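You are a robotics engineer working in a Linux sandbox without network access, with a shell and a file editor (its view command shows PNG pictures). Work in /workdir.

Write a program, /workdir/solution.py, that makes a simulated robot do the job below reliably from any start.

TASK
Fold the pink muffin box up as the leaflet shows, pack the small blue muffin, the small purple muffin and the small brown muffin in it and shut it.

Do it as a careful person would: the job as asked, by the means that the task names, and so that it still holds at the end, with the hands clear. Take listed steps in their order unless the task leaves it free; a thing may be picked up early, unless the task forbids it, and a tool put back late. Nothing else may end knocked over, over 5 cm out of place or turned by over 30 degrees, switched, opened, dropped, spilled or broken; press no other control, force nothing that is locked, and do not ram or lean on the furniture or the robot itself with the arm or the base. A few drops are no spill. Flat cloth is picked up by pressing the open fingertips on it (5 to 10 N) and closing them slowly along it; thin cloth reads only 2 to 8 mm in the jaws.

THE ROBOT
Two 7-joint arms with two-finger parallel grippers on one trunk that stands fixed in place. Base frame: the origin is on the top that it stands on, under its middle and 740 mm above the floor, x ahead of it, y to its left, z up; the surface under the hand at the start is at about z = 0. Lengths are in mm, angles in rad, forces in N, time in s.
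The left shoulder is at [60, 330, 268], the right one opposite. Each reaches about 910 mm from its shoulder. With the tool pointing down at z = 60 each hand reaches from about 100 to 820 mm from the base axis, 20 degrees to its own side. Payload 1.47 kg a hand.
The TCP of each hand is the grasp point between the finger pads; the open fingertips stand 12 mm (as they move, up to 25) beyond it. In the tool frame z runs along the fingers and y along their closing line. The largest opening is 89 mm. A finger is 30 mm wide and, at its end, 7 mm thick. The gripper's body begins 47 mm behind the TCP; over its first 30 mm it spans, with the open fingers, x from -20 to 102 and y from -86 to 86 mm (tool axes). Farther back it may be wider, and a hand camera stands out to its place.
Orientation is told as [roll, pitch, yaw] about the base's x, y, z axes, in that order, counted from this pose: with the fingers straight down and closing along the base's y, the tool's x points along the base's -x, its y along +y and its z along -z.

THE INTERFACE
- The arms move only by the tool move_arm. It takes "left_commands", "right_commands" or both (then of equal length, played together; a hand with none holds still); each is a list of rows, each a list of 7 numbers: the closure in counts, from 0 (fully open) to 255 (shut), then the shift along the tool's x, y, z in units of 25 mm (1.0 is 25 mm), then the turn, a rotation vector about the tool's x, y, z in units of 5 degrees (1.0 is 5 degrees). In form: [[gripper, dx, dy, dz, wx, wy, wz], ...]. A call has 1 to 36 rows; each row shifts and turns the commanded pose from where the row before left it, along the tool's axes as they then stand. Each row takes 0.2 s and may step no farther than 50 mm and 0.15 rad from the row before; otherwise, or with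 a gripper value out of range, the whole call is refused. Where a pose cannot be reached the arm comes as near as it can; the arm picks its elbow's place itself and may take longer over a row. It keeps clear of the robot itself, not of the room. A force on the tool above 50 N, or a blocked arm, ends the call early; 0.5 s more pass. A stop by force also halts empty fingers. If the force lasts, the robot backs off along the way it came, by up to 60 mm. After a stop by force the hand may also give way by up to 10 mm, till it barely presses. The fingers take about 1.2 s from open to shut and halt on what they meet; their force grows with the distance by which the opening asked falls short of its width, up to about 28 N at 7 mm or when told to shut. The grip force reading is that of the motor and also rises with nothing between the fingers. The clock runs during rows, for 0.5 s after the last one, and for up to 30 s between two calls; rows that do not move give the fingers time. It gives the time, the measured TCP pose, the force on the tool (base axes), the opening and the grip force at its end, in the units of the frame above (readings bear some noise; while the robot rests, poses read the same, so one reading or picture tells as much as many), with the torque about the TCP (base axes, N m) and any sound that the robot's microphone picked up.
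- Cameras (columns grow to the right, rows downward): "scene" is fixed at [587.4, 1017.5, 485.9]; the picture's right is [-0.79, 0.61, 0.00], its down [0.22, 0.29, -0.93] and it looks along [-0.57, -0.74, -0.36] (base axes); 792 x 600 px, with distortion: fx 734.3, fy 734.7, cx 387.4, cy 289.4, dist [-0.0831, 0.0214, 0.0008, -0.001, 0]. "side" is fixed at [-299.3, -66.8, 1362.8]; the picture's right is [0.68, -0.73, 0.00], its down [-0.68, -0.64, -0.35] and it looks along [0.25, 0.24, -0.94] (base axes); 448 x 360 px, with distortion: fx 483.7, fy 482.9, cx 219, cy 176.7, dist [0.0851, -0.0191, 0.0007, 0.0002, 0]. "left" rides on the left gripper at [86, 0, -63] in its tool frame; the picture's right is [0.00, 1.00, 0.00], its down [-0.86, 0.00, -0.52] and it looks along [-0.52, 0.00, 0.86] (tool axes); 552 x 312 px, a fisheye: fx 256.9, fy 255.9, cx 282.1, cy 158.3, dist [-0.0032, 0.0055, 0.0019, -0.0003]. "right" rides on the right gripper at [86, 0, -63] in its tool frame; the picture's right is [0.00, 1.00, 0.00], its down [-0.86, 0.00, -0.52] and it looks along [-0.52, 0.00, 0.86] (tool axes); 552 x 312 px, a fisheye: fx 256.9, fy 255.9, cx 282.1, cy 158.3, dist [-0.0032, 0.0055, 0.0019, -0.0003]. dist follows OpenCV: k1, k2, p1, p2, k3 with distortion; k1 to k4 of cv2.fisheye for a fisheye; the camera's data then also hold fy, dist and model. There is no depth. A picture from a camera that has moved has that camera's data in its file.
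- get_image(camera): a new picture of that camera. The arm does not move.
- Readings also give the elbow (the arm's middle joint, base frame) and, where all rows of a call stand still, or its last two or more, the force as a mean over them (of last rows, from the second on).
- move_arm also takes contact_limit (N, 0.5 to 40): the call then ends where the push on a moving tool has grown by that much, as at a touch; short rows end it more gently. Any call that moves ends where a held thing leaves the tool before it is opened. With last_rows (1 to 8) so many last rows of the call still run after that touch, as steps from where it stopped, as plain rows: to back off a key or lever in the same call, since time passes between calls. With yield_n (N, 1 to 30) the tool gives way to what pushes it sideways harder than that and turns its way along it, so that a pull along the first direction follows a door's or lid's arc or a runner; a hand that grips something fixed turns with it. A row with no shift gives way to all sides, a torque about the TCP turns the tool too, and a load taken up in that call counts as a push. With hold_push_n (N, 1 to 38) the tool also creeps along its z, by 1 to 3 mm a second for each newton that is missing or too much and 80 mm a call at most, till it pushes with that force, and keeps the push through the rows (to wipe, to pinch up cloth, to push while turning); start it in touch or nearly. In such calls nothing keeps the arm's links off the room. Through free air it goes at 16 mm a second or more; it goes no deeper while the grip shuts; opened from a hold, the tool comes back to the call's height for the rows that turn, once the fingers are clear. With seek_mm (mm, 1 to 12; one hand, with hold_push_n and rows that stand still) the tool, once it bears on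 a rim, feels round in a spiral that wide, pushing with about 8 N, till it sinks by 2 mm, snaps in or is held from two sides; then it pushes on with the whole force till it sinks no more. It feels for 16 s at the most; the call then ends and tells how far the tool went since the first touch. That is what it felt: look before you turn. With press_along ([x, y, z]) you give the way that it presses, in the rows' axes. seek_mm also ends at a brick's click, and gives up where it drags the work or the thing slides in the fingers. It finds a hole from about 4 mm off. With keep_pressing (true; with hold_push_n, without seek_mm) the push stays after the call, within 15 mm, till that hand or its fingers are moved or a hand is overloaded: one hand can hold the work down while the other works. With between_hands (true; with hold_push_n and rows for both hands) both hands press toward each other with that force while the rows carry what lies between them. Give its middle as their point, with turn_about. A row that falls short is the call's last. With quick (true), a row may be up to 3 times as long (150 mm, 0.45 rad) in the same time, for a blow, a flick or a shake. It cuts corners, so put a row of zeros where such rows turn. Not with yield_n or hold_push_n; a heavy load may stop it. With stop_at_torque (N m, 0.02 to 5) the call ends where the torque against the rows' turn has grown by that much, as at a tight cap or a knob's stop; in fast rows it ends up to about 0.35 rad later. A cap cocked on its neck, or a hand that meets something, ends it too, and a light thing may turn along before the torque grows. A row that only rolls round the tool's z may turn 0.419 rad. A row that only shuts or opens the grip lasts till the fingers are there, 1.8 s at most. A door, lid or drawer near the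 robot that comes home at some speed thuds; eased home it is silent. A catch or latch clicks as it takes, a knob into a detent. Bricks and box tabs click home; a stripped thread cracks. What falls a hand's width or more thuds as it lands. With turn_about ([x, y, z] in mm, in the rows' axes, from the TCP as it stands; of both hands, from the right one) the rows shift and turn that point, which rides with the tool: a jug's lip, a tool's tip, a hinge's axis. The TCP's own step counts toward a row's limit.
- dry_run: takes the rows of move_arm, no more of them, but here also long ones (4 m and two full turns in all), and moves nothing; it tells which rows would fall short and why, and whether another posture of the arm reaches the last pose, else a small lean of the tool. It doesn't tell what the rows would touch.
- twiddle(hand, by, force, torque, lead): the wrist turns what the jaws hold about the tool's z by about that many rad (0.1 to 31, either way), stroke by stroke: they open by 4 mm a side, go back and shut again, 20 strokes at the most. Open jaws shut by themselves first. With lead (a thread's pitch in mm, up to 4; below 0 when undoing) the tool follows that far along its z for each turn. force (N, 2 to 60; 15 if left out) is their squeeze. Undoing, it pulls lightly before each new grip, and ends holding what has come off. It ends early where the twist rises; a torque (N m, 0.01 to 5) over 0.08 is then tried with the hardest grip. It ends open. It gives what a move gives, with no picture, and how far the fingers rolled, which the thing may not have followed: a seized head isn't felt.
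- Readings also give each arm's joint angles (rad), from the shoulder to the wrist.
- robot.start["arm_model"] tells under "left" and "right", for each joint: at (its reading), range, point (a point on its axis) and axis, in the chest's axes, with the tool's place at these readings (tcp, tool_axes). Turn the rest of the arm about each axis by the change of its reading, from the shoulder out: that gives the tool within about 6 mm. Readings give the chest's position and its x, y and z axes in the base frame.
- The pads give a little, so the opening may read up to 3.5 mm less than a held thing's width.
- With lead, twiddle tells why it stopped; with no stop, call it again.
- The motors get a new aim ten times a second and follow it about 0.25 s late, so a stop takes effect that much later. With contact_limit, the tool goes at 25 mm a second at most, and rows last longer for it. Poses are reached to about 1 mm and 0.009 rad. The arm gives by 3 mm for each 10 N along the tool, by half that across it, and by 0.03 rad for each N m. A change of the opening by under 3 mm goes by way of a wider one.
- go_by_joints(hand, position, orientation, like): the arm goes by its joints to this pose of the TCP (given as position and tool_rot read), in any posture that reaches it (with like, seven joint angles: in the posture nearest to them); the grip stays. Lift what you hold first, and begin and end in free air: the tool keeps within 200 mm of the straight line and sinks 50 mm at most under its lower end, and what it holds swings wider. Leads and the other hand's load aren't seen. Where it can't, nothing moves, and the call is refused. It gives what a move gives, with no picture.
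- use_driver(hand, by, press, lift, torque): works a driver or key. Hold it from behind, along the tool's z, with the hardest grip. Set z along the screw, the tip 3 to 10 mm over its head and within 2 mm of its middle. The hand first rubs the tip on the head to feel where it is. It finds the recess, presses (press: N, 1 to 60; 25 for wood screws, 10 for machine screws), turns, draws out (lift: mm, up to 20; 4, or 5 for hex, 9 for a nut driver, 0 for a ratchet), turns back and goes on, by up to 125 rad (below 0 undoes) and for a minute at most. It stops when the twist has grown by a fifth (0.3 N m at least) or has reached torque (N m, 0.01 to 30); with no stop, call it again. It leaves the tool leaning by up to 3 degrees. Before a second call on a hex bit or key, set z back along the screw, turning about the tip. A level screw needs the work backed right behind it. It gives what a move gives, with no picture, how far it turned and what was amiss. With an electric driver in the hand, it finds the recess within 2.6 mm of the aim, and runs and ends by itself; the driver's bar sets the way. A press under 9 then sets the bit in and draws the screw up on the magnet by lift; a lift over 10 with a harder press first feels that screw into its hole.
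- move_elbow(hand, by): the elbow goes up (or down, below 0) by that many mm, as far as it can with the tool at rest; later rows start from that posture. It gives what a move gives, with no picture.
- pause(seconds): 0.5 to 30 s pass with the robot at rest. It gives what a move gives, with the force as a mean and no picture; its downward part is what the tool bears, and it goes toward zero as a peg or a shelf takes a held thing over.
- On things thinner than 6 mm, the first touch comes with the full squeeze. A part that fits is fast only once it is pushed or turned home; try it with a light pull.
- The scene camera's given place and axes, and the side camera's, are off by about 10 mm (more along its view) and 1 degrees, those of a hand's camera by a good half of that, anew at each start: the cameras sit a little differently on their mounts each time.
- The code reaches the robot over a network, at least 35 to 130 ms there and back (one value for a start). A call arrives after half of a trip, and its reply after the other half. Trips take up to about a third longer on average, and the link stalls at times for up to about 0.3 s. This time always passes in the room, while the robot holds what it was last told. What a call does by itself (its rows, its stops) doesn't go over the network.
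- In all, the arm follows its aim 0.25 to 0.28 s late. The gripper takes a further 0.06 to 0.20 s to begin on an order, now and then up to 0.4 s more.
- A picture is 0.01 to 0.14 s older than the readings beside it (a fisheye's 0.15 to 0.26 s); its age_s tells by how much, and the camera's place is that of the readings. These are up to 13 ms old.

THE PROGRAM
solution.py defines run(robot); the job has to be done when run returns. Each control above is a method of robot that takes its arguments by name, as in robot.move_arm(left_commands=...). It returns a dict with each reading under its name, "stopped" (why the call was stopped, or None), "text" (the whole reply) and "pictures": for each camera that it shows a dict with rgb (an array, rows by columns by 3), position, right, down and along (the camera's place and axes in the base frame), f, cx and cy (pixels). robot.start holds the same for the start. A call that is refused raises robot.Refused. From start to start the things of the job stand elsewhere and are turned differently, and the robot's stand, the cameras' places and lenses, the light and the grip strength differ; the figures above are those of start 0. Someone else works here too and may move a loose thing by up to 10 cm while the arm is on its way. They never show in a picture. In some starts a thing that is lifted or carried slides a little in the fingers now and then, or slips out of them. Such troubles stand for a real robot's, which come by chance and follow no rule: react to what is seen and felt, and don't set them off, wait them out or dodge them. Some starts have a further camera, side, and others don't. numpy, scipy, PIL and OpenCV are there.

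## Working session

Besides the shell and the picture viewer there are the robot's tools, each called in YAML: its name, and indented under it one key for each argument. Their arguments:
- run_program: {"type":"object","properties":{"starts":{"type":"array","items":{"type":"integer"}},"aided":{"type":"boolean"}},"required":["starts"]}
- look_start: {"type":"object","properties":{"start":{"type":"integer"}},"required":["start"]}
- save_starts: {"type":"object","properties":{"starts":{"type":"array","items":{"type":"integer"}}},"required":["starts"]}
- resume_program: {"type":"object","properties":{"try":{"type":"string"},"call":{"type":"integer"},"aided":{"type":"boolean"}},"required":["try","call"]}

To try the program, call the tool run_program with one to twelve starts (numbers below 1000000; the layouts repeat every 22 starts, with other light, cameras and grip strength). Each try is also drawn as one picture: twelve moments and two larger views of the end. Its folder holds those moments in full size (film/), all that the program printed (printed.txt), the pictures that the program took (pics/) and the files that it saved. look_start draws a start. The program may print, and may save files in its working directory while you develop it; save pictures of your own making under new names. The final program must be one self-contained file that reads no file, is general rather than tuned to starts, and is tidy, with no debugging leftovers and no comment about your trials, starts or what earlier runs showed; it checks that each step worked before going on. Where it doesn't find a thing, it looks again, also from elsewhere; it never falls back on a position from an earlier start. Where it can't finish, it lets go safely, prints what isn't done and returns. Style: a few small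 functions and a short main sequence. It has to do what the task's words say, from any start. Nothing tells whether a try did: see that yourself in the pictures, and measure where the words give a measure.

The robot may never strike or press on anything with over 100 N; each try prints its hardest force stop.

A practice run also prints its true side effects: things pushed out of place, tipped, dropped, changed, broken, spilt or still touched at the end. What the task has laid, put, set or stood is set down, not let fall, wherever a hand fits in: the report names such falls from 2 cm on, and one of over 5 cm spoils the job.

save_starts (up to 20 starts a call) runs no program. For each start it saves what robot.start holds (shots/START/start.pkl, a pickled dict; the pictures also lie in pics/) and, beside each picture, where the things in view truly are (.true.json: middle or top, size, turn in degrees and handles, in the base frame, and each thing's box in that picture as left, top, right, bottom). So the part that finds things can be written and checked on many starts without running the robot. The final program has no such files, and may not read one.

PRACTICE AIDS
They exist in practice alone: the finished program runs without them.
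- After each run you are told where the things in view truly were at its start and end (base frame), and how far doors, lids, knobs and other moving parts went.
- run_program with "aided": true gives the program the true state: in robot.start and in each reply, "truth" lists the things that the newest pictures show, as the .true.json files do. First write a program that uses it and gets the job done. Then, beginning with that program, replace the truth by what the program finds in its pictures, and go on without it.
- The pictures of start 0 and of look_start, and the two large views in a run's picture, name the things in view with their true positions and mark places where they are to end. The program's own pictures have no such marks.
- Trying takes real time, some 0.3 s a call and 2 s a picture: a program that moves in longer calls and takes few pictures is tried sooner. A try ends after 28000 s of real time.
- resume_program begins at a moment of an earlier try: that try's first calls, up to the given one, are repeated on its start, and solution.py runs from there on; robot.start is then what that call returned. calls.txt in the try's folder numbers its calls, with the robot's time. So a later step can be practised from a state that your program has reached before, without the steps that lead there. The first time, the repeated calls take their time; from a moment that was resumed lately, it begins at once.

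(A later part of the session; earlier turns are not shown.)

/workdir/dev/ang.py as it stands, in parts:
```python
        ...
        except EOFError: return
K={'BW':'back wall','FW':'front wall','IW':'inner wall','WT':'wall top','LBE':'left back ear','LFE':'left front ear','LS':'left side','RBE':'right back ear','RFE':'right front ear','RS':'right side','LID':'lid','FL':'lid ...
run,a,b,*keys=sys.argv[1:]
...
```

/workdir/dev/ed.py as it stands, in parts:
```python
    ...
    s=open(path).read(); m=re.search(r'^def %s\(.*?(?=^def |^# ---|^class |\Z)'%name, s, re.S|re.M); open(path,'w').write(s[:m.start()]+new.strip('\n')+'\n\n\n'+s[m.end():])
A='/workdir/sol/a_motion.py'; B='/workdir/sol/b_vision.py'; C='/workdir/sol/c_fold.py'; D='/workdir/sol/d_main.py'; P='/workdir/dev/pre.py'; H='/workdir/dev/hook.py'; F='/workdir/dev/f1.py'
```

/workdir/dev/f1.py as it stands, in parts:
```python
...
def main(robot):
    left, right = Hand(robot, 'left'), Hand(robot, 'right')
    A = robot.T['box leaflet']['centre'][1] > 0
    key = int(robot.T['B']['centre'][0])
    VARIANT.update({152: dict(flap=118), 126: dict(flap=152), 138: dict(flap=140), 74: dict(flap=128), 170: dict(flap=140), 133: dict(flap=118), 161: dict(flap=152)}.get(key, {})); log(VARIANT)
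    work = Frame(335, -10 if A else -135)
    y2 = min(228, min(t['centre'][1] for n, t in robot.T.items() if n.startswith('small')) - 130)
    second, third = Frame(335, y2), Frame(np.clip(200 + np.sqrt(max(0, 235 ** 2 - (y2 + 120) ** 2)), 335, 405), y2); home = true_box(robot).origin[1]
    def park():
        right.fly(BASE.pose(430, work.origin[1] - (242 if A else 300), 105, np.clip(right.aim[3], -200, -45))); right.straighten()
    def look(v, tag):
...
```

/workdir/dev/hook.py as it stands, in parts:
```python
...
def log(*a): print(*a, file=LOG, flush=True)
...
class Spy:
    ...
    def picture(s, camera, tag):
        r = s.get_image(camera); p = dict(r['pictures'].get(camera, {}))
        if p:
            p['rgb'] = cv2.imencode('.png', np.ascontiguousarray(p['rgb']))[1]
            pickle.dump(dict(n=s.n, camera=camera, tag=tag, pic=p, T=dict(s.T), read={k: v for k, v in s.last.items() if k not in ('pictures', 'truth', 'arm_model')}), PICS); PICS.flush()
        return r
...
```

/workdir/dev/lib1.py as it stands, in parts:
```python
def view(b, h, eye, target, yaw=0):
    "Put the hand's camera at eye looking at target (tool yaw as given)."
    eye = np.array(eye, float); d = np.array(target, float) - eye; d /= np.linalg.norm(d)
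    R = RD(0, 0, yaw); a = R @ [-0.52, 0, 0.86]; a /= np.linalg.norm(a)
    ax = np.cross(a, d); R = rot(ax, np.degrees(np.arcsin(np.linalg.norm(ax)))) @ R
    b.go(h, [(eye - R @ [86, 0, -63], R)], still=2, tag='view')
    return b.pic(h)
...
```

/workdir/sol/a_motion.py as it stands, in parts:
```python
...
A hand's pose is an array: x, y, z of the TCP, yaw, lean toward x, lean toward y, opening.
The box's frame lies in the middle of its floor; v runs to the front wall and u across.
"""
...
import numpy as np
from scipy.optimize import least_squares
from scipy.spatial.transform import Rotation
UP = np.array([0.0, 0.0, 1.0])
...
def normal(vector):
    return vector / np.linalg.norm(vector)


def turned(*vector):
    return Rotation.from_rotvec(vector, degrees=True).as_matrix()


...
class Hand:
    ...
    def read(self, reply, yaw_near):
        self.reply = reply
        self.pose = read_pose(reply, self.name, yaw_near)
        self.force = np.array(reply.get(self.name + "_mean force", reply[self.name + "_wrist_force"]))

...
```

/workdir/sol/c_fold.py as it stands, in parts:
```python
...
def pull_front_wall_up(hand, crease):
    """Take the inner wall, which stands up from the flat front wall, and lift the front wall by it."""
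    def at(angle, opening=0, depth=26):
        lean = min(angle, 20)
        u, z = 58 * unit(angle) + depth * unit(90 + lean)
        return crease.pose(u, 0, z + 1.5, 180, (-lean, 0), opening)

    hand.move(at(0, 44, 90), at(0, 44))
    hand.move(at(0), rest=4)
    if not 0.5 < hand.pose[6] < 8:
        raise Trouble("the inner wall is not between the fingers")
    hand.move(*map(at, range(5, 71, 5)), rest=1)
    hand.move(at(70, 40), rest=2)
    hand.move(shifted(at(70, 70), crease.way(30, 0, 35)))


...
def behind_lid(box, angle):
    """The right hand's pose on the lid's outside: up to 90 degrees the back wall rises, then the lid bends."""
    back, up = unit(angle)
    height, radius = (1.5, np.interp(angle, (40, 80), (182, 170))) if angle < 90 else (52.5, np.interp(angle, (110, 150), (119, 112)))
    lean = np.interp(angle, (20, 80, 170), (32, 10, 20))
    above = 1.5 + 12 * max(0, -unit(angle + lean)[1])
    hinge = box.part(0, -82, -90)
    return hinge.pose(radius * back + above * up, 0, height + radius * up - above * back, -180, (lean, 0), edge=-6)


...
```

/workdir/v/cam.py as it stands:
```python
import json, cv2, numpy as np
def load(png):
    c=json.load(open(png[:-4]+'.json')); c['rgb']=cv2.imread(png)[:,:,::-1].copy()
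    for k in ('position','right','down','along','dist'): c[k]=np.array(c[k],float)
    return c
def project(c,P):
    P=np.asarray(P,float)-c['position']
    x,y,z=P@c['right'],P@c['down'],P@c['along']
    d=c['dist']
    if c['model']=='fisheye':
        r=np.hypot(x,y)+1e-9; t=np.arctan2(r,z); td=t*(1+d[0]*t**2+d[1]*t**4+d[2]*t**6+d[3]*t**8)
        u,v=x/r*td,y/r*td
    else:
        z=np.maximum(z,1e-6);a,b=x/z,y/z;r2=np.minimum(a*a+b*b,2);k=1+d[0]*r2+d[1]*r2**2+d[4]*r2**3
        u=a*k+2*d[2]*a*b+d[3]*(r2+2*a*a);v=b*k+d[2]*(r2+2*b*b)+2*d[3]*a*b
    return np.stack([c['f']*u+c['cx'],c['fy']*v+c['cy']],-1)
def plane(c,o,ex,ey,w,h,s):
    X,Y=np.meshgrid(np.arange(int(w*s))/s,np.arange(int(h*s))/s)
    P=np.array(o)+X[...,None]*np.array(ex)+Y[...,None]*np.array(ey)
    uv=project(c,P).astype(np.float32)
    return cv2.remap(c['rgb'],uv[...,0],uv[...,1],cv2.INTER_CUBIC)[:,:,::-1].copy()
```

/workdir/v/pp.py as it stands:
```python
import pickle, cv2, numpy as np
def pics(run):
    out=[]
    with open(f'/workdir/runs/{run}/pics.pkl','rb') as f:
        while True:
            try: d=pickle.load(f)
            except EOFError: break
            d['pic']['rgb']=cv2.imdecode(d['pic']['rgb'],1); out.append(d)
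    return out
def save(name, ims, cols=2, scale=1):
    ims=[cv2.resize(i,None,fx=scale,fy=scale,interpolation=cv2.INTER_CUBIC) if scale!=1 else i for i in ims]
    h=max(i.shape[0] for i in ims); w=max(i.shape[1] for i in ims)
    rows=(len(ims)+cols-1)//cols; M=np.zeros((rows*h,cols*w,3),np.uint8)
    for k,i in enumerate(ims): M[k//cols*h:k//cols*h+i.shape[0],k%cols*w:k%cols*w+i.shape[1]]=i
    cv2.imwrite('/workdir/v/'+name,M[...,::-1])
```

View /workdir/v/a.png

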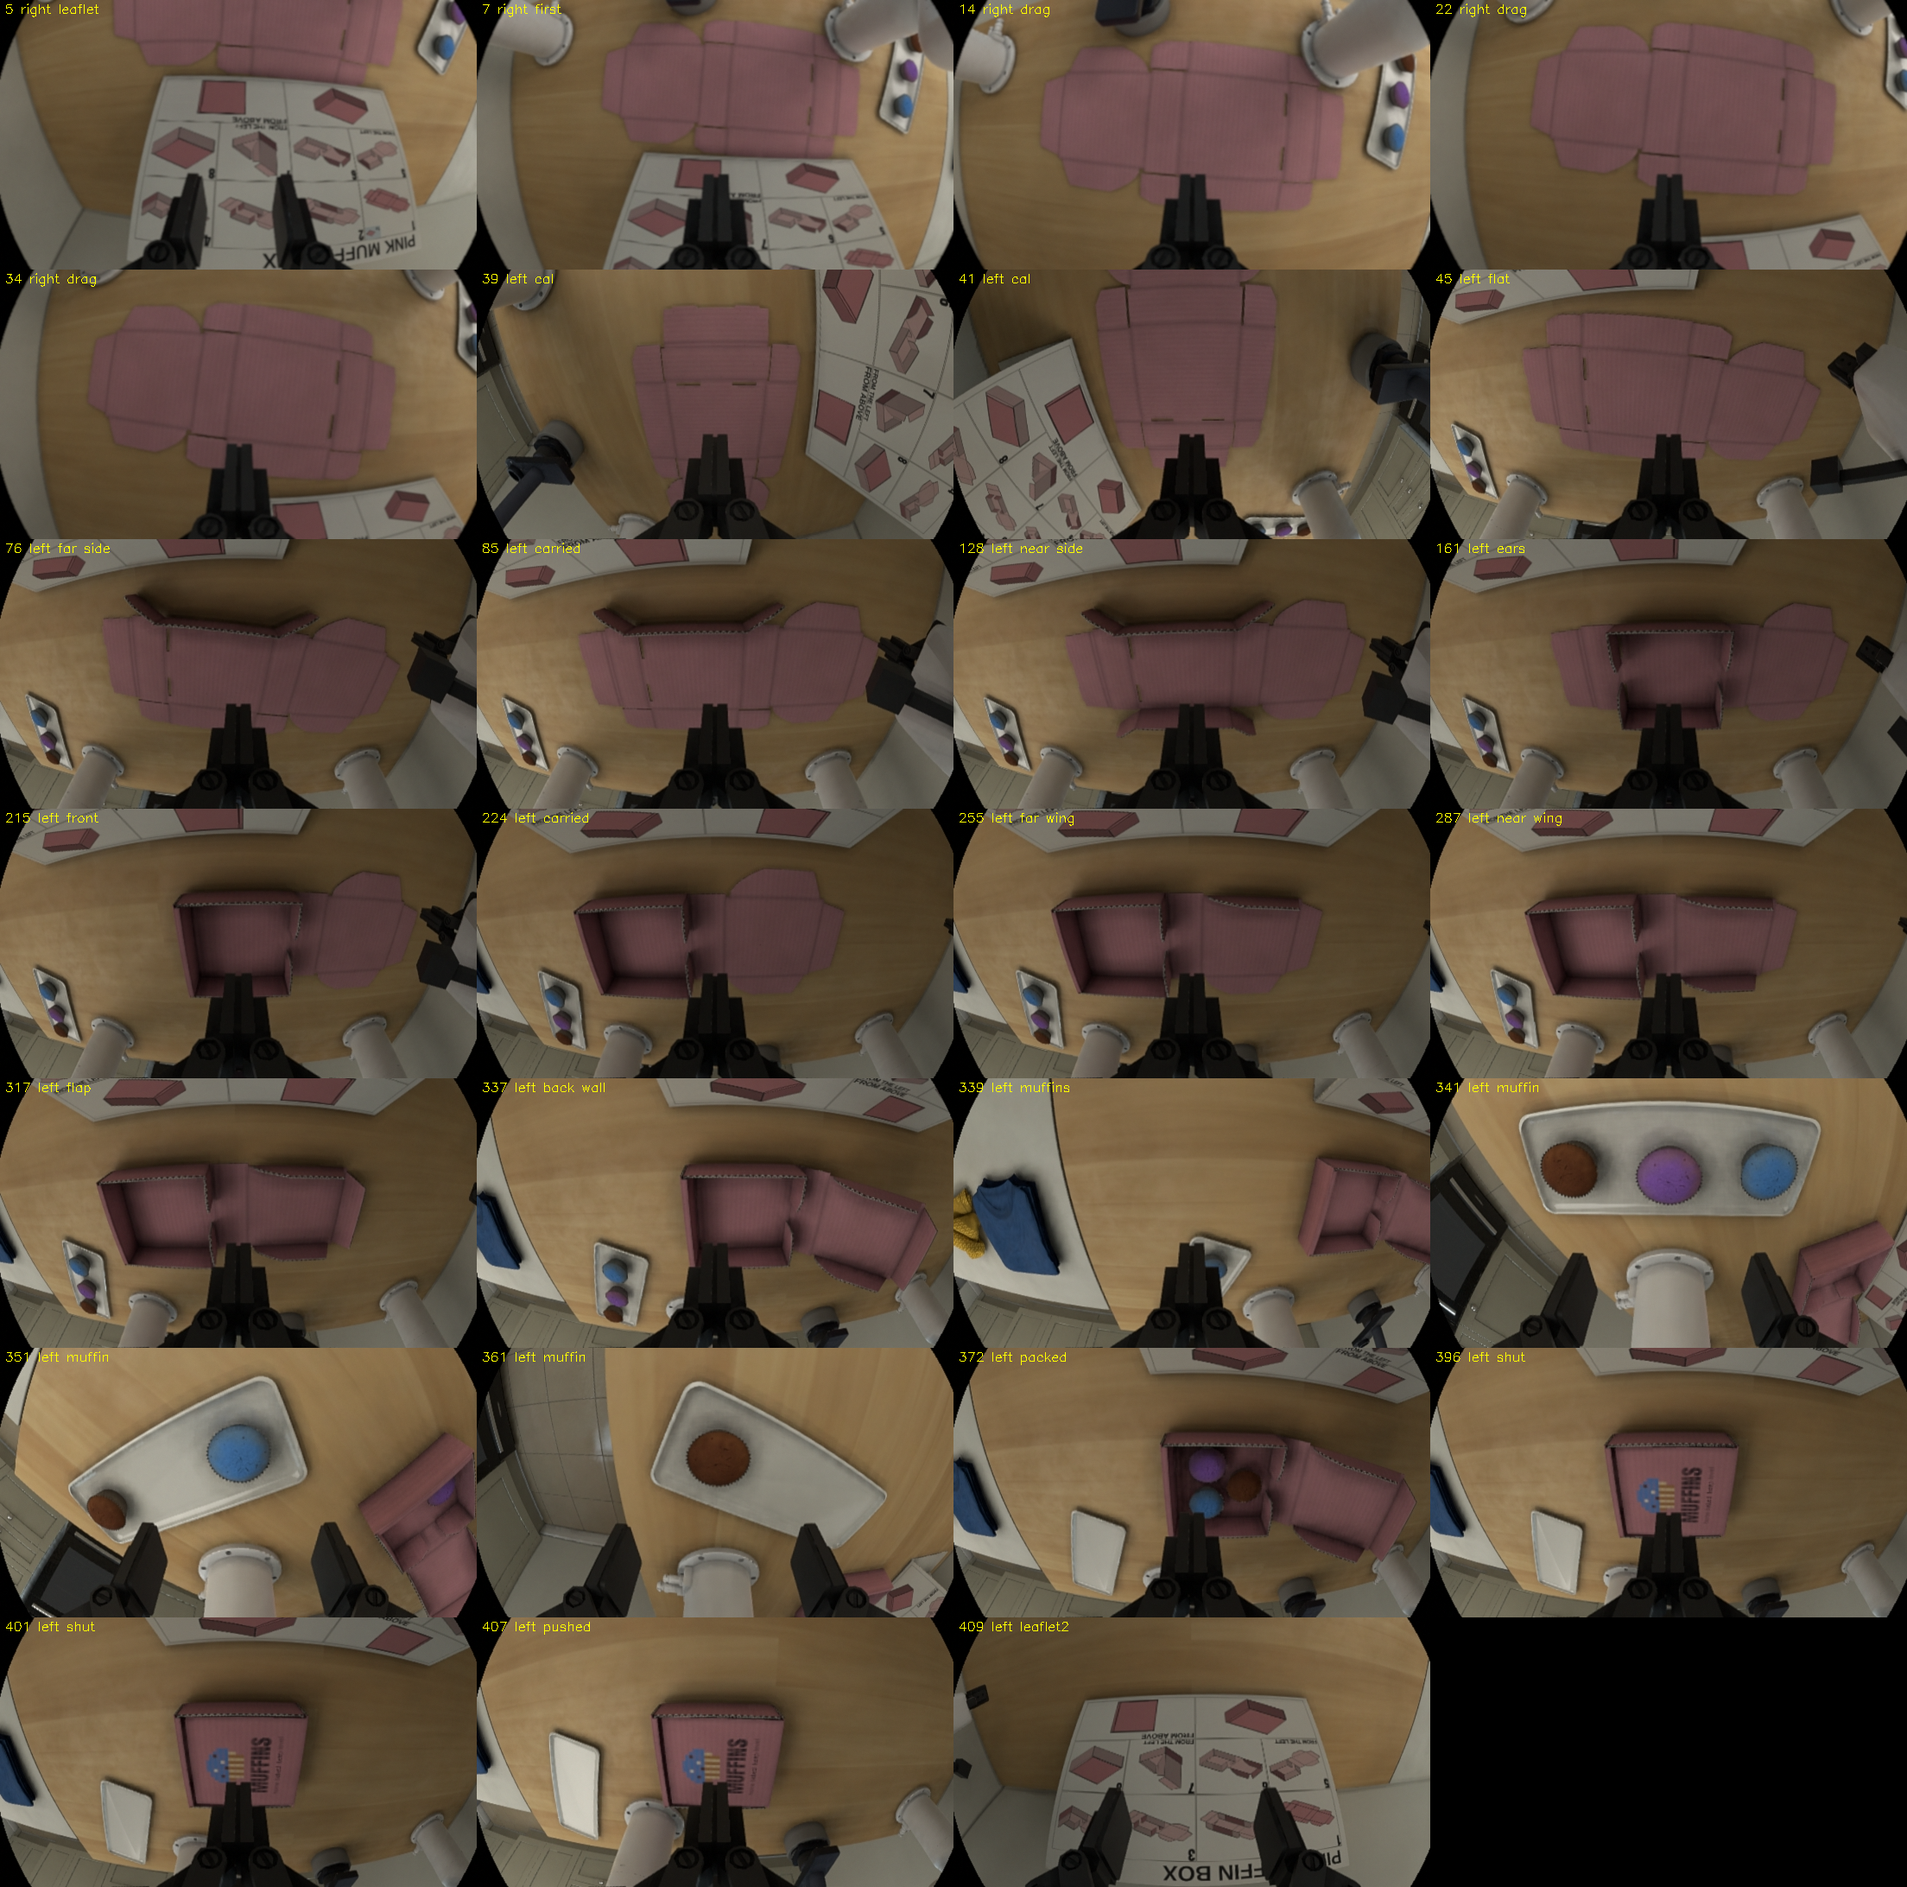

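View /workdir/runs/052_start0/film.png

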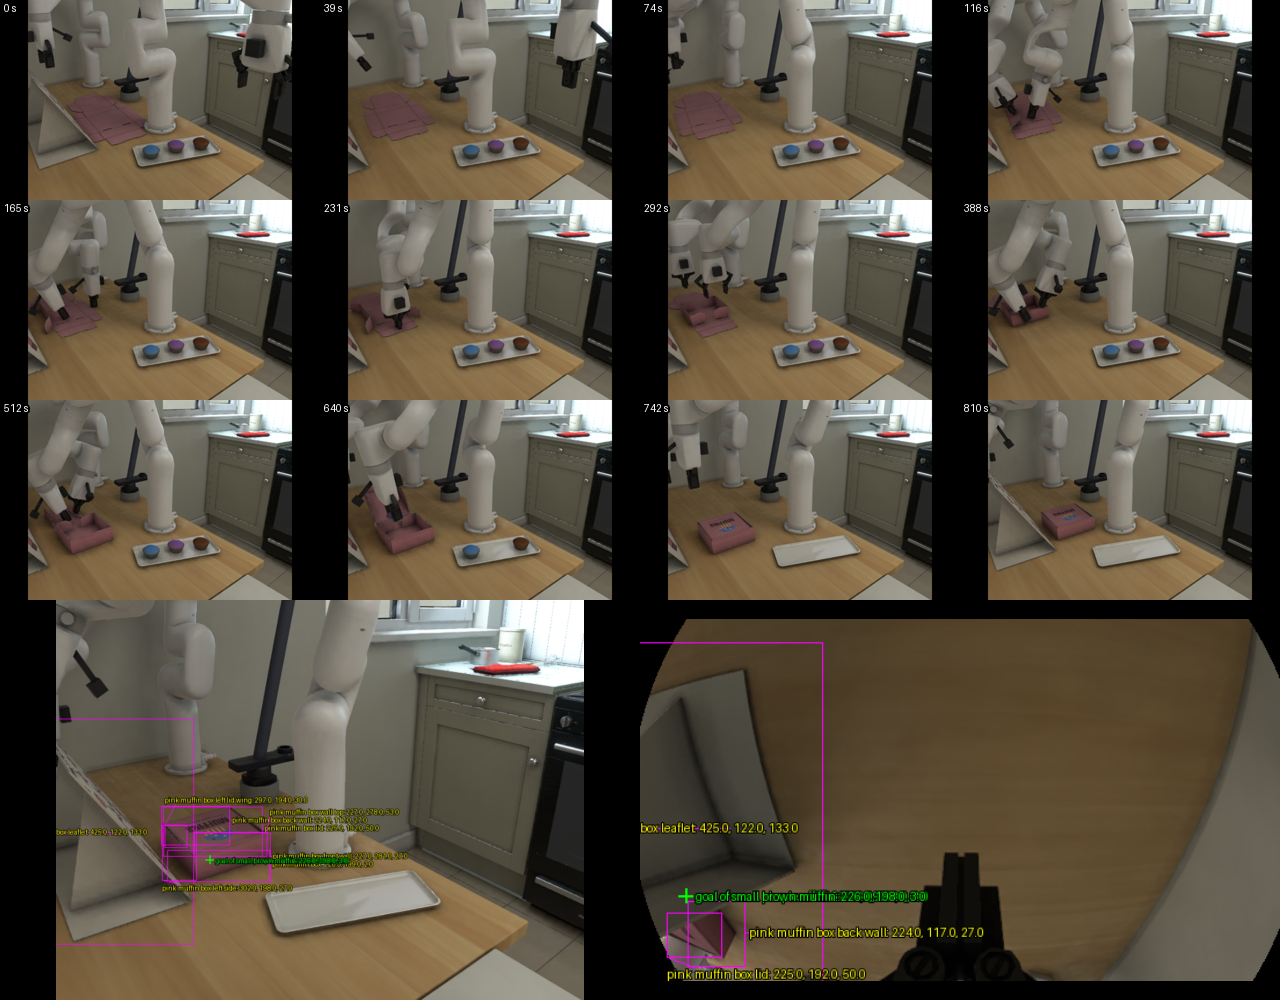

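```bash
cd /workdir; ls -d runs/04[6-9]* runs/05* | tr '\n' ' '; grep -l LEFT runs/04[4-9]*/log.txt runs/05*/log.txt | head -30; grep -h LEFT runs/04[4-9]*/log.txt runs/05*/log.txt | cut -c1-120 | head -30; cat > /tmp/a.py <<'E'
import sys; sys.path.insert(0,'/workdir/v')
from pp import *
import glob
seen={}
for r in sorted(glob.glob('/workdir/runs/0[45]*_start*'))[::-1]:
    s=int(r.split('start')[1]); 
    if s in seen: continue
    try: P=pics(r.split('/')[-1])
    except Exception as e: continue
    a=[p for p in P if p['tag']=='leaflet']; b=[p for p in P if p['tag']=='flat']
    if a and b: seen[s]=(a[0],b[0],r)
ims=[]
for s in sorted(seen):
    for p in seen[s][:2]:
        im=p['pic']['rgb'].copy(); cv2.putText(im,f"{s} {p['tag']}",(5,20),0,0.7,(255,255,0),2); ims.append(im)
save('a.png',ims,6,0.6); print(sorted(seen))
p=seen[0][1]; print({k:v for k,v in p['pic'].items() if k!='rgb'}); print(p['T']['B'], p['T']['B lid'],p['T']['box leaflet'])
E
python3 /tmp/a.py
```

```text
runs/046_start0 runs/046_start3 runs/047_start0 runs/047_start3 runs/048_start0 runs/048_start1 runs/048_start12 runs/048_start3 runs/048_start5 runs/048_start6 runs/048_start7 runs/048_start9 runs/049_start0 runs/049_start1 runs/049_start12 runs/049_start3 runs/049_start5 runs/049_start6 runs/049_start7 runs/049_start9 runs/050_start0 runs/050_start1 runs/050_start12 runs/050_start16 runs/050_start2 runs/050_start3 runs/050_start4 runs/050_start5 runs/050_start6 runs/050_start7 runs/050_start9 runs/051_start0 runs/051_start1 runs/051_start12 runs/051_start3 runs/051_start5 runs/051_start6 runs/051_start7 runs/051_start9 runs/052_start0 runs/052_start1 runs/052_start12 runs/052_start5 runs/052_start6 runs/052_start9 runs/045_start6/log.txt
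runs/046_start0/log.txt
runs/046_start3/log.txt
runs/047_start0/log.txt
runs/048_start3/log.txt
runs/048_start9/log.txt
runs/049_start0/log.txt
runs/049_start12/log.txt
runs/049_start3/log.txt
runs/049_start9/log.txt
runs/050_start0/log.txt
runs/050_start1/log.txt
runs/050_start12/log.txt
runs/050_start2/log.txt
runs/050_start3/log.txt
runs/050_start4/log.txt
runs/050_start5/log.txt
runs/050_start6/log.txt
runs/050_start7/log.txt
runs/050_start9/log.txt
runs/051_start0/log.txt
runs/051_start1/log.txt
runs/051_start3/log.txt
runs/051_start6/log.txt
runs/051_start7/log.txt
runs/051_start9/log.txt
runs/052_start1/log.txt
runs/052_start12/log.txt
runs/052_start5/log.txt
runs/052_start6/log.txt
#16 slide_blank R[275.1 82.5 2.5] w70 F[ 1 -1 3] row 8: LEFT | B(239,77 y11.0)
#21 slide_blank R[319.7 47.6 2.9] w70 F[1 0 2] row 5: LEFT | B(279,50 y9.0)
#18 slide_blank R[298.4 34.3 2.9] w70 F[1 1 2] row 4: LEFT | B(298,47 y-7.0)
#22 rise R[323.5 9. 14.5] w70 F[1 0 2] row 3: LEFT | B(317,27 y-7.0)
#30 slide_blank R[312. 39.1 3.1] w70 row 4: LEFT | B(326,13 y-7.0)
#45 rise L[ 319.6 -139.4 11.9] w70 F[ 0 -2 4] row 3: LEFT | B(320,-143 y-14.0)
#14 slide_blank R[214.4 132.6 3.2] w73 row 5: LEFT | B(230,117 y-5.0)
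#21 slide_blank R[302.6 30.4 2.8] w70 F[ 1 -2 4] row 4: LEFT | B(308,38 y-7.0)
#35 slide_blank L[ 245.9 -156.5 3. ] w70 F[1 1 2] row 4: LEFT | B(173,-146 y-9.0)
#35 slide_blank R[258.8 58.5 2.9] w70 F[-2 1 4] row 1: LEFT |
#35 slide_blank R[296.4 49.1 3.1] w70 F[ 1 -2 2] row 5: LEFT | B(314,29 y-8.0)
#190 roll_inner_wall L[347.8 63.2 35.7] w31 F[-1 5 3] row 16: LEFT | FW88 IW114 LFE91 WT15
#19 slide_blank L[ 228.7 -162.5 3. ] w70 F[0 1 2] row 4: LEFT | B(222,-155 y-13.0)
#20 slide_blank L[ 222. -159.7 6.6] w70 F[ 1 -2 1] row 2: LEFT | B(116,-149 y-7.0)
#34 slide_blank L[ 340.8 -150. 7.4] w70 row 3: LEFT |
#225 lock_tabs R[284.7 -49.3 57.5] w0 F[-6 -8 32] row 3: LEFT | B(335,-128 y1.0) BW0 FW89 IW106 WT62
#18 slide_blank R[221.9 115. 2.8] w70 F[ 0 -2 4] row 5: LEFT | B(184,112 y-10.0)
#201 lock_tabs R[282.9 65.4 57.5] w0 F[ 2 -1 26] row 4: LEFT | IW108 WT64
#34 slide_blank R[309.8 21.6 2.9] w70 F[ 1 -2 3] row 4: LEFT | B(324,11 y-27.0)
#201 lock_tabs R[280.8 64.8 57.4] w0 F[ 0 -2 28] row 4: LEFT | B(330,-9 y1.0) FW89 IW107 WT65
#35 slide_blank L[327.2 -90.4 9.1] w70 F[ 1 -1 2] row 2: LEFT |
#45 slide_blank L[321. -99. 5.8] w70 row 3: LEFT |
#192 roll_inner_wall L[351.1 58.4 37. ] w31 F[-1 4 3] row 14: LEFT | FW88 IW118 LFE90 RFE89 RS85 WT9
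#43 slide_blank L[ 220.9 -109.3 2.8] w70 F[1 0 2] row 4: LEFT | B(235,-143 y-15.0)
#231 lock_tabs R[282. -57.5 57.4] w0 F[ 2 -4 29] row 4: LEFT | B(333,-133 y1.0) FW89 IW106 RBE92 WT62
#232 lock_tabs R[282.3 -57.8 57.1] w0 F[-1 -1 6] row 1: LEFT | B(333,-134 y1.0) WT66
#398 pick_muffin L[186.1 198.2 46.1] w46 F[1 0 1] row 4: LEFT | pu(178,208,21)
#25 slide_blank R[277.3 66.3 2.8] w70 F[0 0 3] row 4: LEFT | B(250,65 y8.0)
#223 lock_tabs R[284.1 64.7 57.6] w0 F[-1 -3 29] row 4: LEFT | IW110 LS89 WT62
#25 slide_blank L[392.7 -86.2 8.4] w70 row 2: LEFT |
[0, 1, 2, 3, 4, 5, 6, 7, 9, 12, 16]
{'position': array([493. , -55.7, 303.2]), 'right': array([ 0.0012, -1.    ,  0.0066]), 'down': array([-0.8555,  0.0024,  0.5178]), 'along': array([-0.5178, -0.0062, -0.8555]), 'f': 256.9, 'cx': 282.1, 'cy': 158.3, 'fy': 255.9, 'dist': array([-0.0032,  0.0055,  0.0019, -0.0003]), 'model': 'fisheye', 'age_s': 0.179}
{'name': 'pink muffin box', 'centre': [330.0, 4.0, 2.0], 'size': [153.0, 163.0, 3.0], 'yaw': 173.0, 'tilt': 0, 'foot_top_z': [0.0, 3.0]} {'name': 'pink muffin box lid', 'centre': [305.0, -203.0, 2.0], 'moves': 'turns', 'axis': [-0.99, 0.12, 0.0], 'pivot': [314.0, -127.0, 2.0], 'now': -0.0, 'shut_open': [90.0, 0.0]} {'name': 'box leaflet', 'centre': [589.0, 121.0, 133.0], 'size': [420.0, 193.0, 265.0], 'yaw': -90.0, 'tilt': 0, 'foot_top_z': [0.0, 265.0]}
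```

View /workdir/v/a.png

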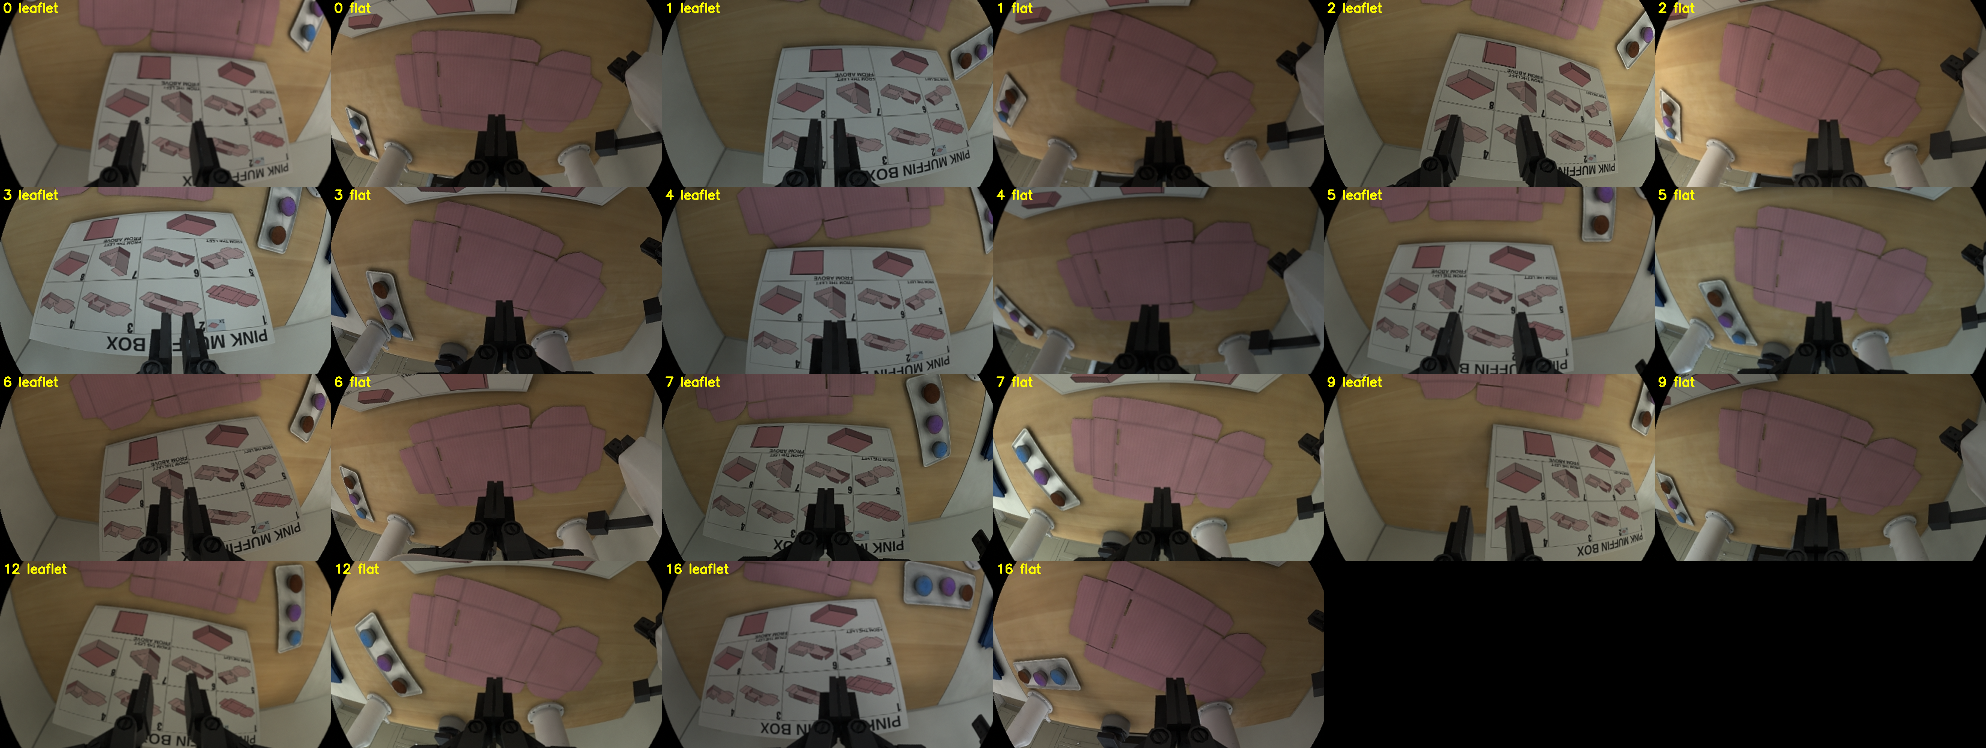

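```bash
cd /workdir; cat > v/data.py <<'E'
import sys, glob, os, pickle; sys.path.insert(0,'/workdir/v')
from pp import *
from cam import project
def runs(*pats):
    return [r.split('/')[-1] for p in pats for r in sorted(glob.glob('/workdir/runs/'+p)) if os.path.exists(r+'/pics.pkl')]
E
cat > /tmp/a.py <<'E'
import sys; sys.path.insert(0,'/workdir/v')
from data import *
np.set_printoptions(precision=2,suppress=True,linewidth=200)
def ch(p,P):
    uv=project(p['pic'],P).round().astype(int); ok=(uv[:,0]>=0)&(uv[:,0]<552)&(uv[:,1]>=0)&(uv[:,1]<312); uv=uv[ok]
    if len(uv)<3: return np.full(3,np.nan)
    c=np.log(cv2.blur(p['pic']['rgb'].astype(np.float32),(3,3))[uv[:,1],uv[:,0]]+4)
    m=np.median(c,0); return np.array([m[0]-m[1],m[2]-m[1],np.exp(m[1])])
def grid(c,a,b,yaw=0,z=None):
    g=np.stack(np.meshgrid(np.linspace(-a,a,9),np.linspace(-b,b,9)),-1).reshape(-1,2); t=np.radians(yaw)
    g=g@np.array([[np.cos(t),np.sin(t)],[-np.sin(t),np.cos(t)]])
    return np.c_[g+c[:2],np.full(len(g),c[2] if z is None else z)]
for r in runs('050*'):
    P=pics(r)
    p=[p for p in P if p['tag']=='flat'][0]; T=p['T']; b=np.array(T['B']['centre'])
    s=f"{r[9:]:3s} pink {ch(p,grid(b,60,60))} wood {ch(p,grid(b+[0,260,0],30,30))}"
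    q=[p for p in P if p['tag']=='muffin']
    if q:
        for n in ('blue','purple','brown'):
            s+=f" {n} {ch(q[0],grid(np.array(q[0]['T']['small %s muffin'%n]['centre']),10,10,z=35))}"
    p=[p for p in P if p['tag']=='leaflet'][0]; c=np.array(p['T']['box leaflet']['centre'])
    s+=f" R white {ch(p,grid(c+[-70,0,0],8,150,z=45))} wood {ch(p,grid(c+[-60,-300,0],20,20,z=0))}"
    print(s)
print(T['small blue muffin'], [k for k in T if not k.startswith('B')])
E
python3 /tmp/a.py
```

```text
0   pink [ 0.35  0.01 72.78] wood [  0.18  -0.33 113.44] blue [-0.48  0.34 80.78] purple [ 0.38  0.59 59.67] brown [ 0.53 -0.48 40.44] R white [ 0.4  -0.   80.89] wood [ 0.21 -0.4  82.89]
1   pink [ 0.36  0.   61.89] wood [ 0.2  -0.35 92.22] blue [-0.46  0.33 78.  ] purple [ 0.41  0.58 50.56] brown [ 0.59 -0.53 28.67] R white [ 0.31  0.04 73.56] wood [ 0.13 -0.34 73.67]
12  pink [ 0.32 -0.01 83.67] wood [  0.04  -0.24 104.  ] blue [nan nan nan] purple [ 0.36  0.56 66.33] brown [ 0.5  -0.51 38.56] R white [  0.03  -0.16 115.11] wood [ 0.21 -0.48 70.44]
16  pink [ 0.33  0.05 78.78] wood [  0.18  -0.32 120.89] blue [-0.47  0.37 77.78] purple [ 0.37  0.61 56.33] brown [ 0.53 -0.42 37.56] R white [  0.07  -0.05 104.67] wood [ 0.17 -0.36 68.  ]
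2   pink [ 0.36 -0.02 86.  ] wood [  0.19  -0.38 151.11] blue [ -0.46   0.31 123.22] purple [ 0.39  0.57 82.67] brown [ 0.53 -0.5  50.22] R white [  0.02  -0.11 118.78] wood [ 0.18 -0.4  78.22]
3   pink [ 0.32  0.05 73.89] wood [ 0.09 -0.26 93.56] blue [-0.51  0.39 70.  ] purple [ 0.36  0.59 52.33] brown [ 0.48 -0.36 37.22] R white [ 0.31  0.05 94.67] wood [  0.12  -0.32 100.67]
4   pink [ 0.29  0.06 65.56] wood [ 0.14 -0.31 92.89] blue [nan nan nan] purple [ 0.32  0.62 51.78] brown [ 0.45 -0.34 34.11] R white [ 0.32  0.07 70.67] wood [ 0.15 -0.35 68.56]
5   pink [ 0.24  0.07 88.67] wood [  0.05  -0.28 122.44] blue [-0.6   0.41 90.11] purple [ 0.28  0.62 58.89] brown [nan nan nan] R white [ 0.22 -0.05 88.44] wood [ 0.17 -0.39 77.33]
6   pink [ 0.35  0.   69.67] wood [  0.18  -0.35 109.67] R white [  0.05  -0.12 105.44] wood [ 0.22 -0.45 74.78]
7   pink [  0.28   0.01 109.33] wood [  0.07  -0.23 136.11] blue [ -0.51   0.33 111.56] purple [ 0.33  0.58 70.67] brown [ 0.47 -0.47 41.67] R white [ 0.35 -0.01 64.78] wood [ 0.15 -0.42 67.89]
9   pink [ 0.3   0.02 67.78] wood [  0.13  -0.34 108.33] blue [ -0.54   0.35 103.22] purple [ 0.32  0.6  70.89] brown [ 0.46 -0.44 44.89] R white [  0.03  -0.12 117.33] wood [ 0.17 -0.4  87.44]
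{'name': 'small blue muffin', 'centre': [52.0, 567.0, 21.0], 'size': [54.0, 54.0, 33.0], 'yaw': 79.0, 'tilt': 0, 'foot_top_z': [4.0, 37.0]} ['small blue muffin', 'small purple muffin', 'small brown muffin', 'box leaflet', 'long platter', 'folded blue t-shirt', 'folded navy t-shirt', 'controller cake']
```

```bash
cd /workdir; cat > sol/b_vision.py <<'E'

# ------------------------------------------------------------------ vision

def across(*half):
    """The outline of a panel that lies on the blank's middle line, from its half."""
    return [(-half[0][0], half[0][1]), *half, *[(-u, v) for u, v in half[:0:-1]]]


def beside(name, side):
    """The panels on the far (1) or the near (-1) side."""
    ear = [(80, 78), (127, 78), (127, 124), (118, 136), (80, 136)]
    outlines = {"side": ("floor", [(76.5, -78), (76.5, 78), (127.5, 78), (127.5, -78)]),
                "front ear": (name + " side", ear),
                "back ear": (name + " side", [(u, -v) for u, v in ear]),
                "wing": ("lid", [(72, -140), (72, -283), (115.5, -267), (115.5, -190), (111, -170), (100, -153), (86, -143)])}
    return {f"{name} {part}": (parent, [(side * u, v) for u, v in outline]) for part, (parent, outline) in outlines.items()}


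# Each panel with the one that it hangs on and its outline on the flat blank; the first edge is its crease.
PANELS = {
    "floor": (None, across((76.5, -82), (76.5, 81.5))),
    "front wall": ("floor", across((76.5, 81.5), (76.5, 133))),
    "wall top": ("front wall", across((74, 133), (74, 139.5))),
    "inner wall": ("wall top", across((72, 139.5), (70, 187))),
    "back wall": ("floor", across((76.5, -82), (76.5, -133))),
    "lid": ("back wall", across((72, -133), (72, -287))),
    "flap": ("lid", across((68, -287), (57, -333))),
    **beside("far", 1), **beside("near", -1)}
CREASES = list(PANELS)[1:]


def edge_points(corners, spacing=6):
    """Points all round an outline."""
    corners = np.array(corners, float)
    return np.vstack([np.linspace(a, b, int(np.linalg.norm(b - a) / spacing) + 1, endpoint=False)
                      for a, b in zip(corners, np.roll(corners, -1, 0))])


FACES = {name: [edge_points([(u, v, z) for u, v in outline]) for z in (0, 3)] for name, (_, outline) in PANELS.items()}


def box_faces(state):
    """The outlines of both faces of every panel; state is x, y, yaw and the angle of each crease."""
    placed = {"floor": (turned(0, 0, state[2]), np.r_[state[:2], 0])}
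    for name, angle in zip(CREASES, state[3:]):
        parent, outline = PANELS[name]
        first, second, third = [np.r_[corner, 1.5] for corner in outline[:3]]
        fold = turned(*angle * normal(np.cross(third - first, UP) @ (second - first) * (second - first)))
        axes, origin = placed[parent]
        placed[name] = axes @ fold, origin + axes @ (first - fold @ first)
    return [face @ placed[name][0].T + placed[name][1] for name in PANELS for face in FACES[name]]


def morph(mask, operation, size):
    kernel = cv2.getStructuringElement(cv2.MORPH_ELLIPSE, (size, size))
    return cv2.morphologyEx(mask.astype(np.uint8), operation, kernel) > 0


def depth_in(mask):
    return cv2.distanceTransform(mask.astype(np.uint8), cv2.DIST_L2, cv2.DIST_MASK_PRECISE)


def sample(image, pixels):
    return map_coordinates(image, pixels.T[::-1], order=1, mode="nearest")


class View:
    """A hand camera's picture, sorted by colour. mount corrects the camera's place: a shift and a turn."""

    def __init__(self, picture, mount):
        self.picture, self.mount = picture, mount
        self.axes = np.array([picture[axis] for axis in ("right", "down", "along")])
        light = cv2.GaussianBlur(picture["rgb"].astype(np.float32), (0, 0), 0.8)
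        red, green, blue = np.log(light + 4).transpose(2, 0, 1)
        self.magenta, self.warmth, lit = red + blue - 2 * green, red - blue, light.max(2) > 30
        pink = (0.09 < self.magenta) & (self.magenta < 0.7) & (abs(self.warmth - 0.3) < 0.35) & (light.max(2) > 15)
        self.warmth -= np.median(self.warmth[pink]) if pink.sum() > 500 else 0.3
        self.pink = morph(morph(pink, cv2.MORPH_OPEN, 3), cv2.MORPH_CLOSE, 5)
        self.wood = morph(lit & (self.magenta < 0.09) & (self.warmth > 0.02), cv2.MORPH_OPEN, 3) & ~self.pink
        self.white = lit & ~self.pink & ~self.wood & (self.warmth > -0.4)

    def project(self, points):
        lens = self.picture
        seen = (points - lens["position"]) @ self.axes.T
        x, y, z = (seen @ turned(*self.mount[3:]).T + self.mount[:3]).T
        radius = np.hypot(x, y) + 1e-9
        angle = np.arctan2(radius, z)
        scale = angle * np.polyval([*lens["dist"][::-1], 1], np.minimum(angle, 1.4) ** 2) / radius
        return np.c_[lens["cx"] + lens["f"] * scale * x, lens["cy"] + lens["fy"] * scale * y]

    def draw(self, faces):
        mask = np.zeros(self.pink.shape, np.uint8)
        pixels = np.round(16 * self.project(np.vstack(faces))).astype(np.int32)
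        for outline in np.split(pixels, np.cumsum([len(face) for face in faces[:-1]])):
            cv2.fillPoly(mask, [outline], 1, shift=4)
        return mask > 0


def climb(score, state, steps, rounds):
    """Search along each number of the state in turn, with ever finer steps."""
    best = score(state)
    for halving in range(rounds):
        moves, better = np.diag(steps)[np.nonzero(steps)] / 2 ** halving, True
        while better:
            better = False
            for move in (*moves, *-moves):
                while (trial := score(state + move)) > best:
                    state, best, better = state + move, trial, True
    return state


def outline_misfit(view, state):
    """A function that tells how far the model's outline lies from the pink one where that meets the table."""
    faces = box_faces(state)
    pixels = view.project(np.vstack(faces))
    hidden = morph(~view.pink & ~view.wood, cv2.MORPH_OPEN, 5)
    hidden[[0, -1]] = hidden[:, [0, -1]] = True
    inside = depth_in(morph(view.draw(faces), cv2.MORPH_CLOSE, 5))
    used = (sample(inside, pixels) < 1.5) & (sample(depth_in(~hidden), pixels) > 5)
    distance = cv2.GaussianBlur(depth_in(~view.pink) - depth_in(view.pink), (0, 0), 1)
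    return lambda faces: sample(distance, view.project(np.vstack(faces)[used]))


def refine_box(views, state, expected, spread, mount=None):
    """Fit the model's outline to the pictures, and with it the camera's mount if that is given."""
    def residuals(numbers):
        if mount is not None:
            mount[:] = numbers[len(state):]
        faces = box_faces(numbers)
        return np.concatenate([misfit(faces) for misfit in misfits] + [(numbers[3:] - prior) / width])

    extra = ([], [], []) if mount is None else (mount, np.zeros(6), [5, 5, 5, 0.5, 0.5, 0.5])
    numbers, prior, width = np.r_[state, extra[0]], np.r_[expected, extra[1]], np.r_[spread, extra[2]]
    for scale in (4, 1.5, 1):
        misfits = [outline_misfit(view, numbers[:len(state)]) for view in views]
        numbers = least_squares(residuals, numbers, loss="cauchy", f_scale=scale, diff_step=None, max_nfev=15,
                                x_scale="jac").x
    misses = residuals(numbers)[:-len(prior)]
    return numbers[:len(state)], misses
E
sed -i 's/^from scipy.optimize import least_squares/from scipy.ndimage import map_coordinates\nfrom scipy.optimize import least_squares/' sol/a_motion.py
cat > v/lib.py <<'E'
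import sys, time; sys.path.insert(0,'/workdir/v')
from data import *
exec(open('/workdir/sol/a_motion.py').read()+open('/workdir/sol/b_vision.py').read())
np.set_printoptions(precision=1,suppress=True,linewidth=220)
TN={c:'B '+c.replace('far','left').replace('near','right').replace('wing','lid wing').replace('flap','lid flap') for c in CREASES}
def true_state(p):
    T=p['T']; b=T['B']
    return np.array([*b['centre'][:2],b['yaw']%360-180]+[T.get(TN[c],{}).get('now',0) for c in CREASES])
def overlay(view,faces,mask=False):
    im=view.picture['rgb'].copy(); im=np.clip(im*1.5,0,255).astype(np.uint8)
    if mask: im[view.pink]=im[view.pink]//2+np.array([120,0,120],np.uint8); im[view.wood]=im[view.wood]//2+np.array([0,100,0],np.uint8)
    im=cv2.resize(im,None,fx=2,fy=2,interpolation=cv2.INTER_CUBIC)
    for f in faces: cv2.polylines(im,[np.round(16*(2*view.project(f)+0.5)).astype(np.int32)],True,(0,255,255),1,cv2.LINE_AA,4)
    return im
E
cat > /tmp/a.py <<'E'
exec(open('/workdir/v/lib.py').read())
acc=[];M={}
for r in runs('050*','052*'):
    P=[p for p in pics(r) if p['tag'] in('cal','flat')][:3]
    mount=np.zeros(6); V=[View(p['pic'],mount) for p in P]; s0=true_state(P[0]); t=time.time()
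    s,mis=refine_box(V,s0+np.r_[3,-3,1,np.zeros(14)],np.zeros(14),np.full(14,0.01),mount)
    print(r,(s-s0)[:3],mount[:3],mount[3:].round(2).tolist(),len(mis),'%.2f %.2f'%(np.median(mis),np.median(abs(mis))),'%.1fs'%(time.time()-t)); M[r]=mount.copy()
    X,Y=np.meshgrid(np.arange(-340,200,0.5),np.arange(-135,135,0.5)); G=np.stack([Y,X,0*X+3],-1).reshape(-1,3)@turned(0,0,s[2]).T+[*s[:2],0]
    for v in V:
        uv=v.project(G); m=sample(v.magenta,uv); ok=(sample((v.pink|v.wood).astype(float),uv)>0.5)&(uv[:,0]>0)&(uv[:,0]<551)&(uv[:,1]>0)&(uv[:,1]<311)
        acc.append(np.where(ok,m,np.nan).astype(np.float32).reshape(X.shape))
A=np.nanmedian(acc,0); np.save('/tmp/A.npy',A)
im=np.repeat(np.clip((np.nan_to_num(A)+0.3)*350,0,255).astype(np.uint8)[...,None],3,2); im=cv2.resize(im,None,fx=1.75,fy=1.75)
for n,(par,o) in PANELS.items(): cv2.polylines(im,[np.array([((v+340)*3.5*16+6,(u+135)*3.5*16+6) for u,v in o]).astype(np.int32)],True,(255,0,0),1,cv2.LINE_AA,4)
save('a.png',[im],1)
E
python3 /tmp/a.py
```

```text
050_start0 [-1.9  0.9 -0.4] [0.1 0.5 1.2] [0.14, -0.8, -0.75] 881 0.01 0.86 3.4s
050_start1 [-0.5  0.1 -1. ] [0.  0.4 2.4] [-0.33, -0.11, -1.1] 836 0.11 0.74 3.4s
050_start12 [1.5 0.7 0.2] [-0.4 -0.4 10.4] [0.31, -0.75, -0.23] 945 0.03 0.84 4.7s
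050_start16 [ 3. -3.  1.] [0. 0. 0.] [0.0, 0.0, 0.0] 812 -1.22 3.76 0.8s
050_start2 [ 0.9  1.3 -0.2] [ 0.2  0.4 -9.2] [-0.07, -0.12, 0.4] 887 -0.16 0.88 3.5s
050_start3 [-1.   1.2 -0.2] [ 0.4 -0.3  3.2] [0.16, 0.49, -0.16] 853 0.00 0.78 4.6s
050_start4 [ 3. -3.  1.] [0. 0. 0.] [0.0, 0.0, 0.0] 835 -0.80 5.58 0.8s
050_start5 [-0.1 -0.2 -1.3] [ 0.1 -0.3 10.3] [0.38, -0.22, -0.4] 859 -0.04 0.80 2.8s
050_start6 [-0.3  0.6 -0.3] [-0.9 -1.9  9.4] [1.01, -0.77, -0.11] 934 -0.17 0.96 3.2s
050_start7 [-0.2  2.3 -1. ] [ 0.3 -0.1  6.3] [0.72, 0.04, -0.85] 882 0.08 0.76 2.2s
050_start9 [0.3 2.6 0.5] [-0.3  0.8 -4. ] [0.07, -1.44, 0.13] 829 -0.03 0.87 2.2s
052_start0 [ 3. -3.  1.] [0. 0. 0.] [0.0, 0.0, 0.0] 870 1.23 4.80 0.8s
052_start1 [-1.3  0.7 -0.2] [0.  0.2 3.9] [-0.31, -0.12, -0.41] 854 0.02 0.61 4.2s
052_start12 [ 3. -3.  1.] [0. 0. 0.] [0.0, 0.0, 0.0] 867 3.67 4.24 0.7s
052_start5 [-0.3 -1.1 -0.6] [-0.2  0.4  6.7] [0.17, -0.24, 0.1] 877 0.13 0.73 3.2s
052_start6 [-0.8 -0.6 -0. ] [-1.2 -0.2  6.5] [1.2, -0.73, 0.27] 850 -0.10 0.85 4.5s
052_start9 [ 3. -3.  1.] [-0.  0.  0.] [-0.0, -0.0, -0.0] 919 0.17 5.43 1.7s
```

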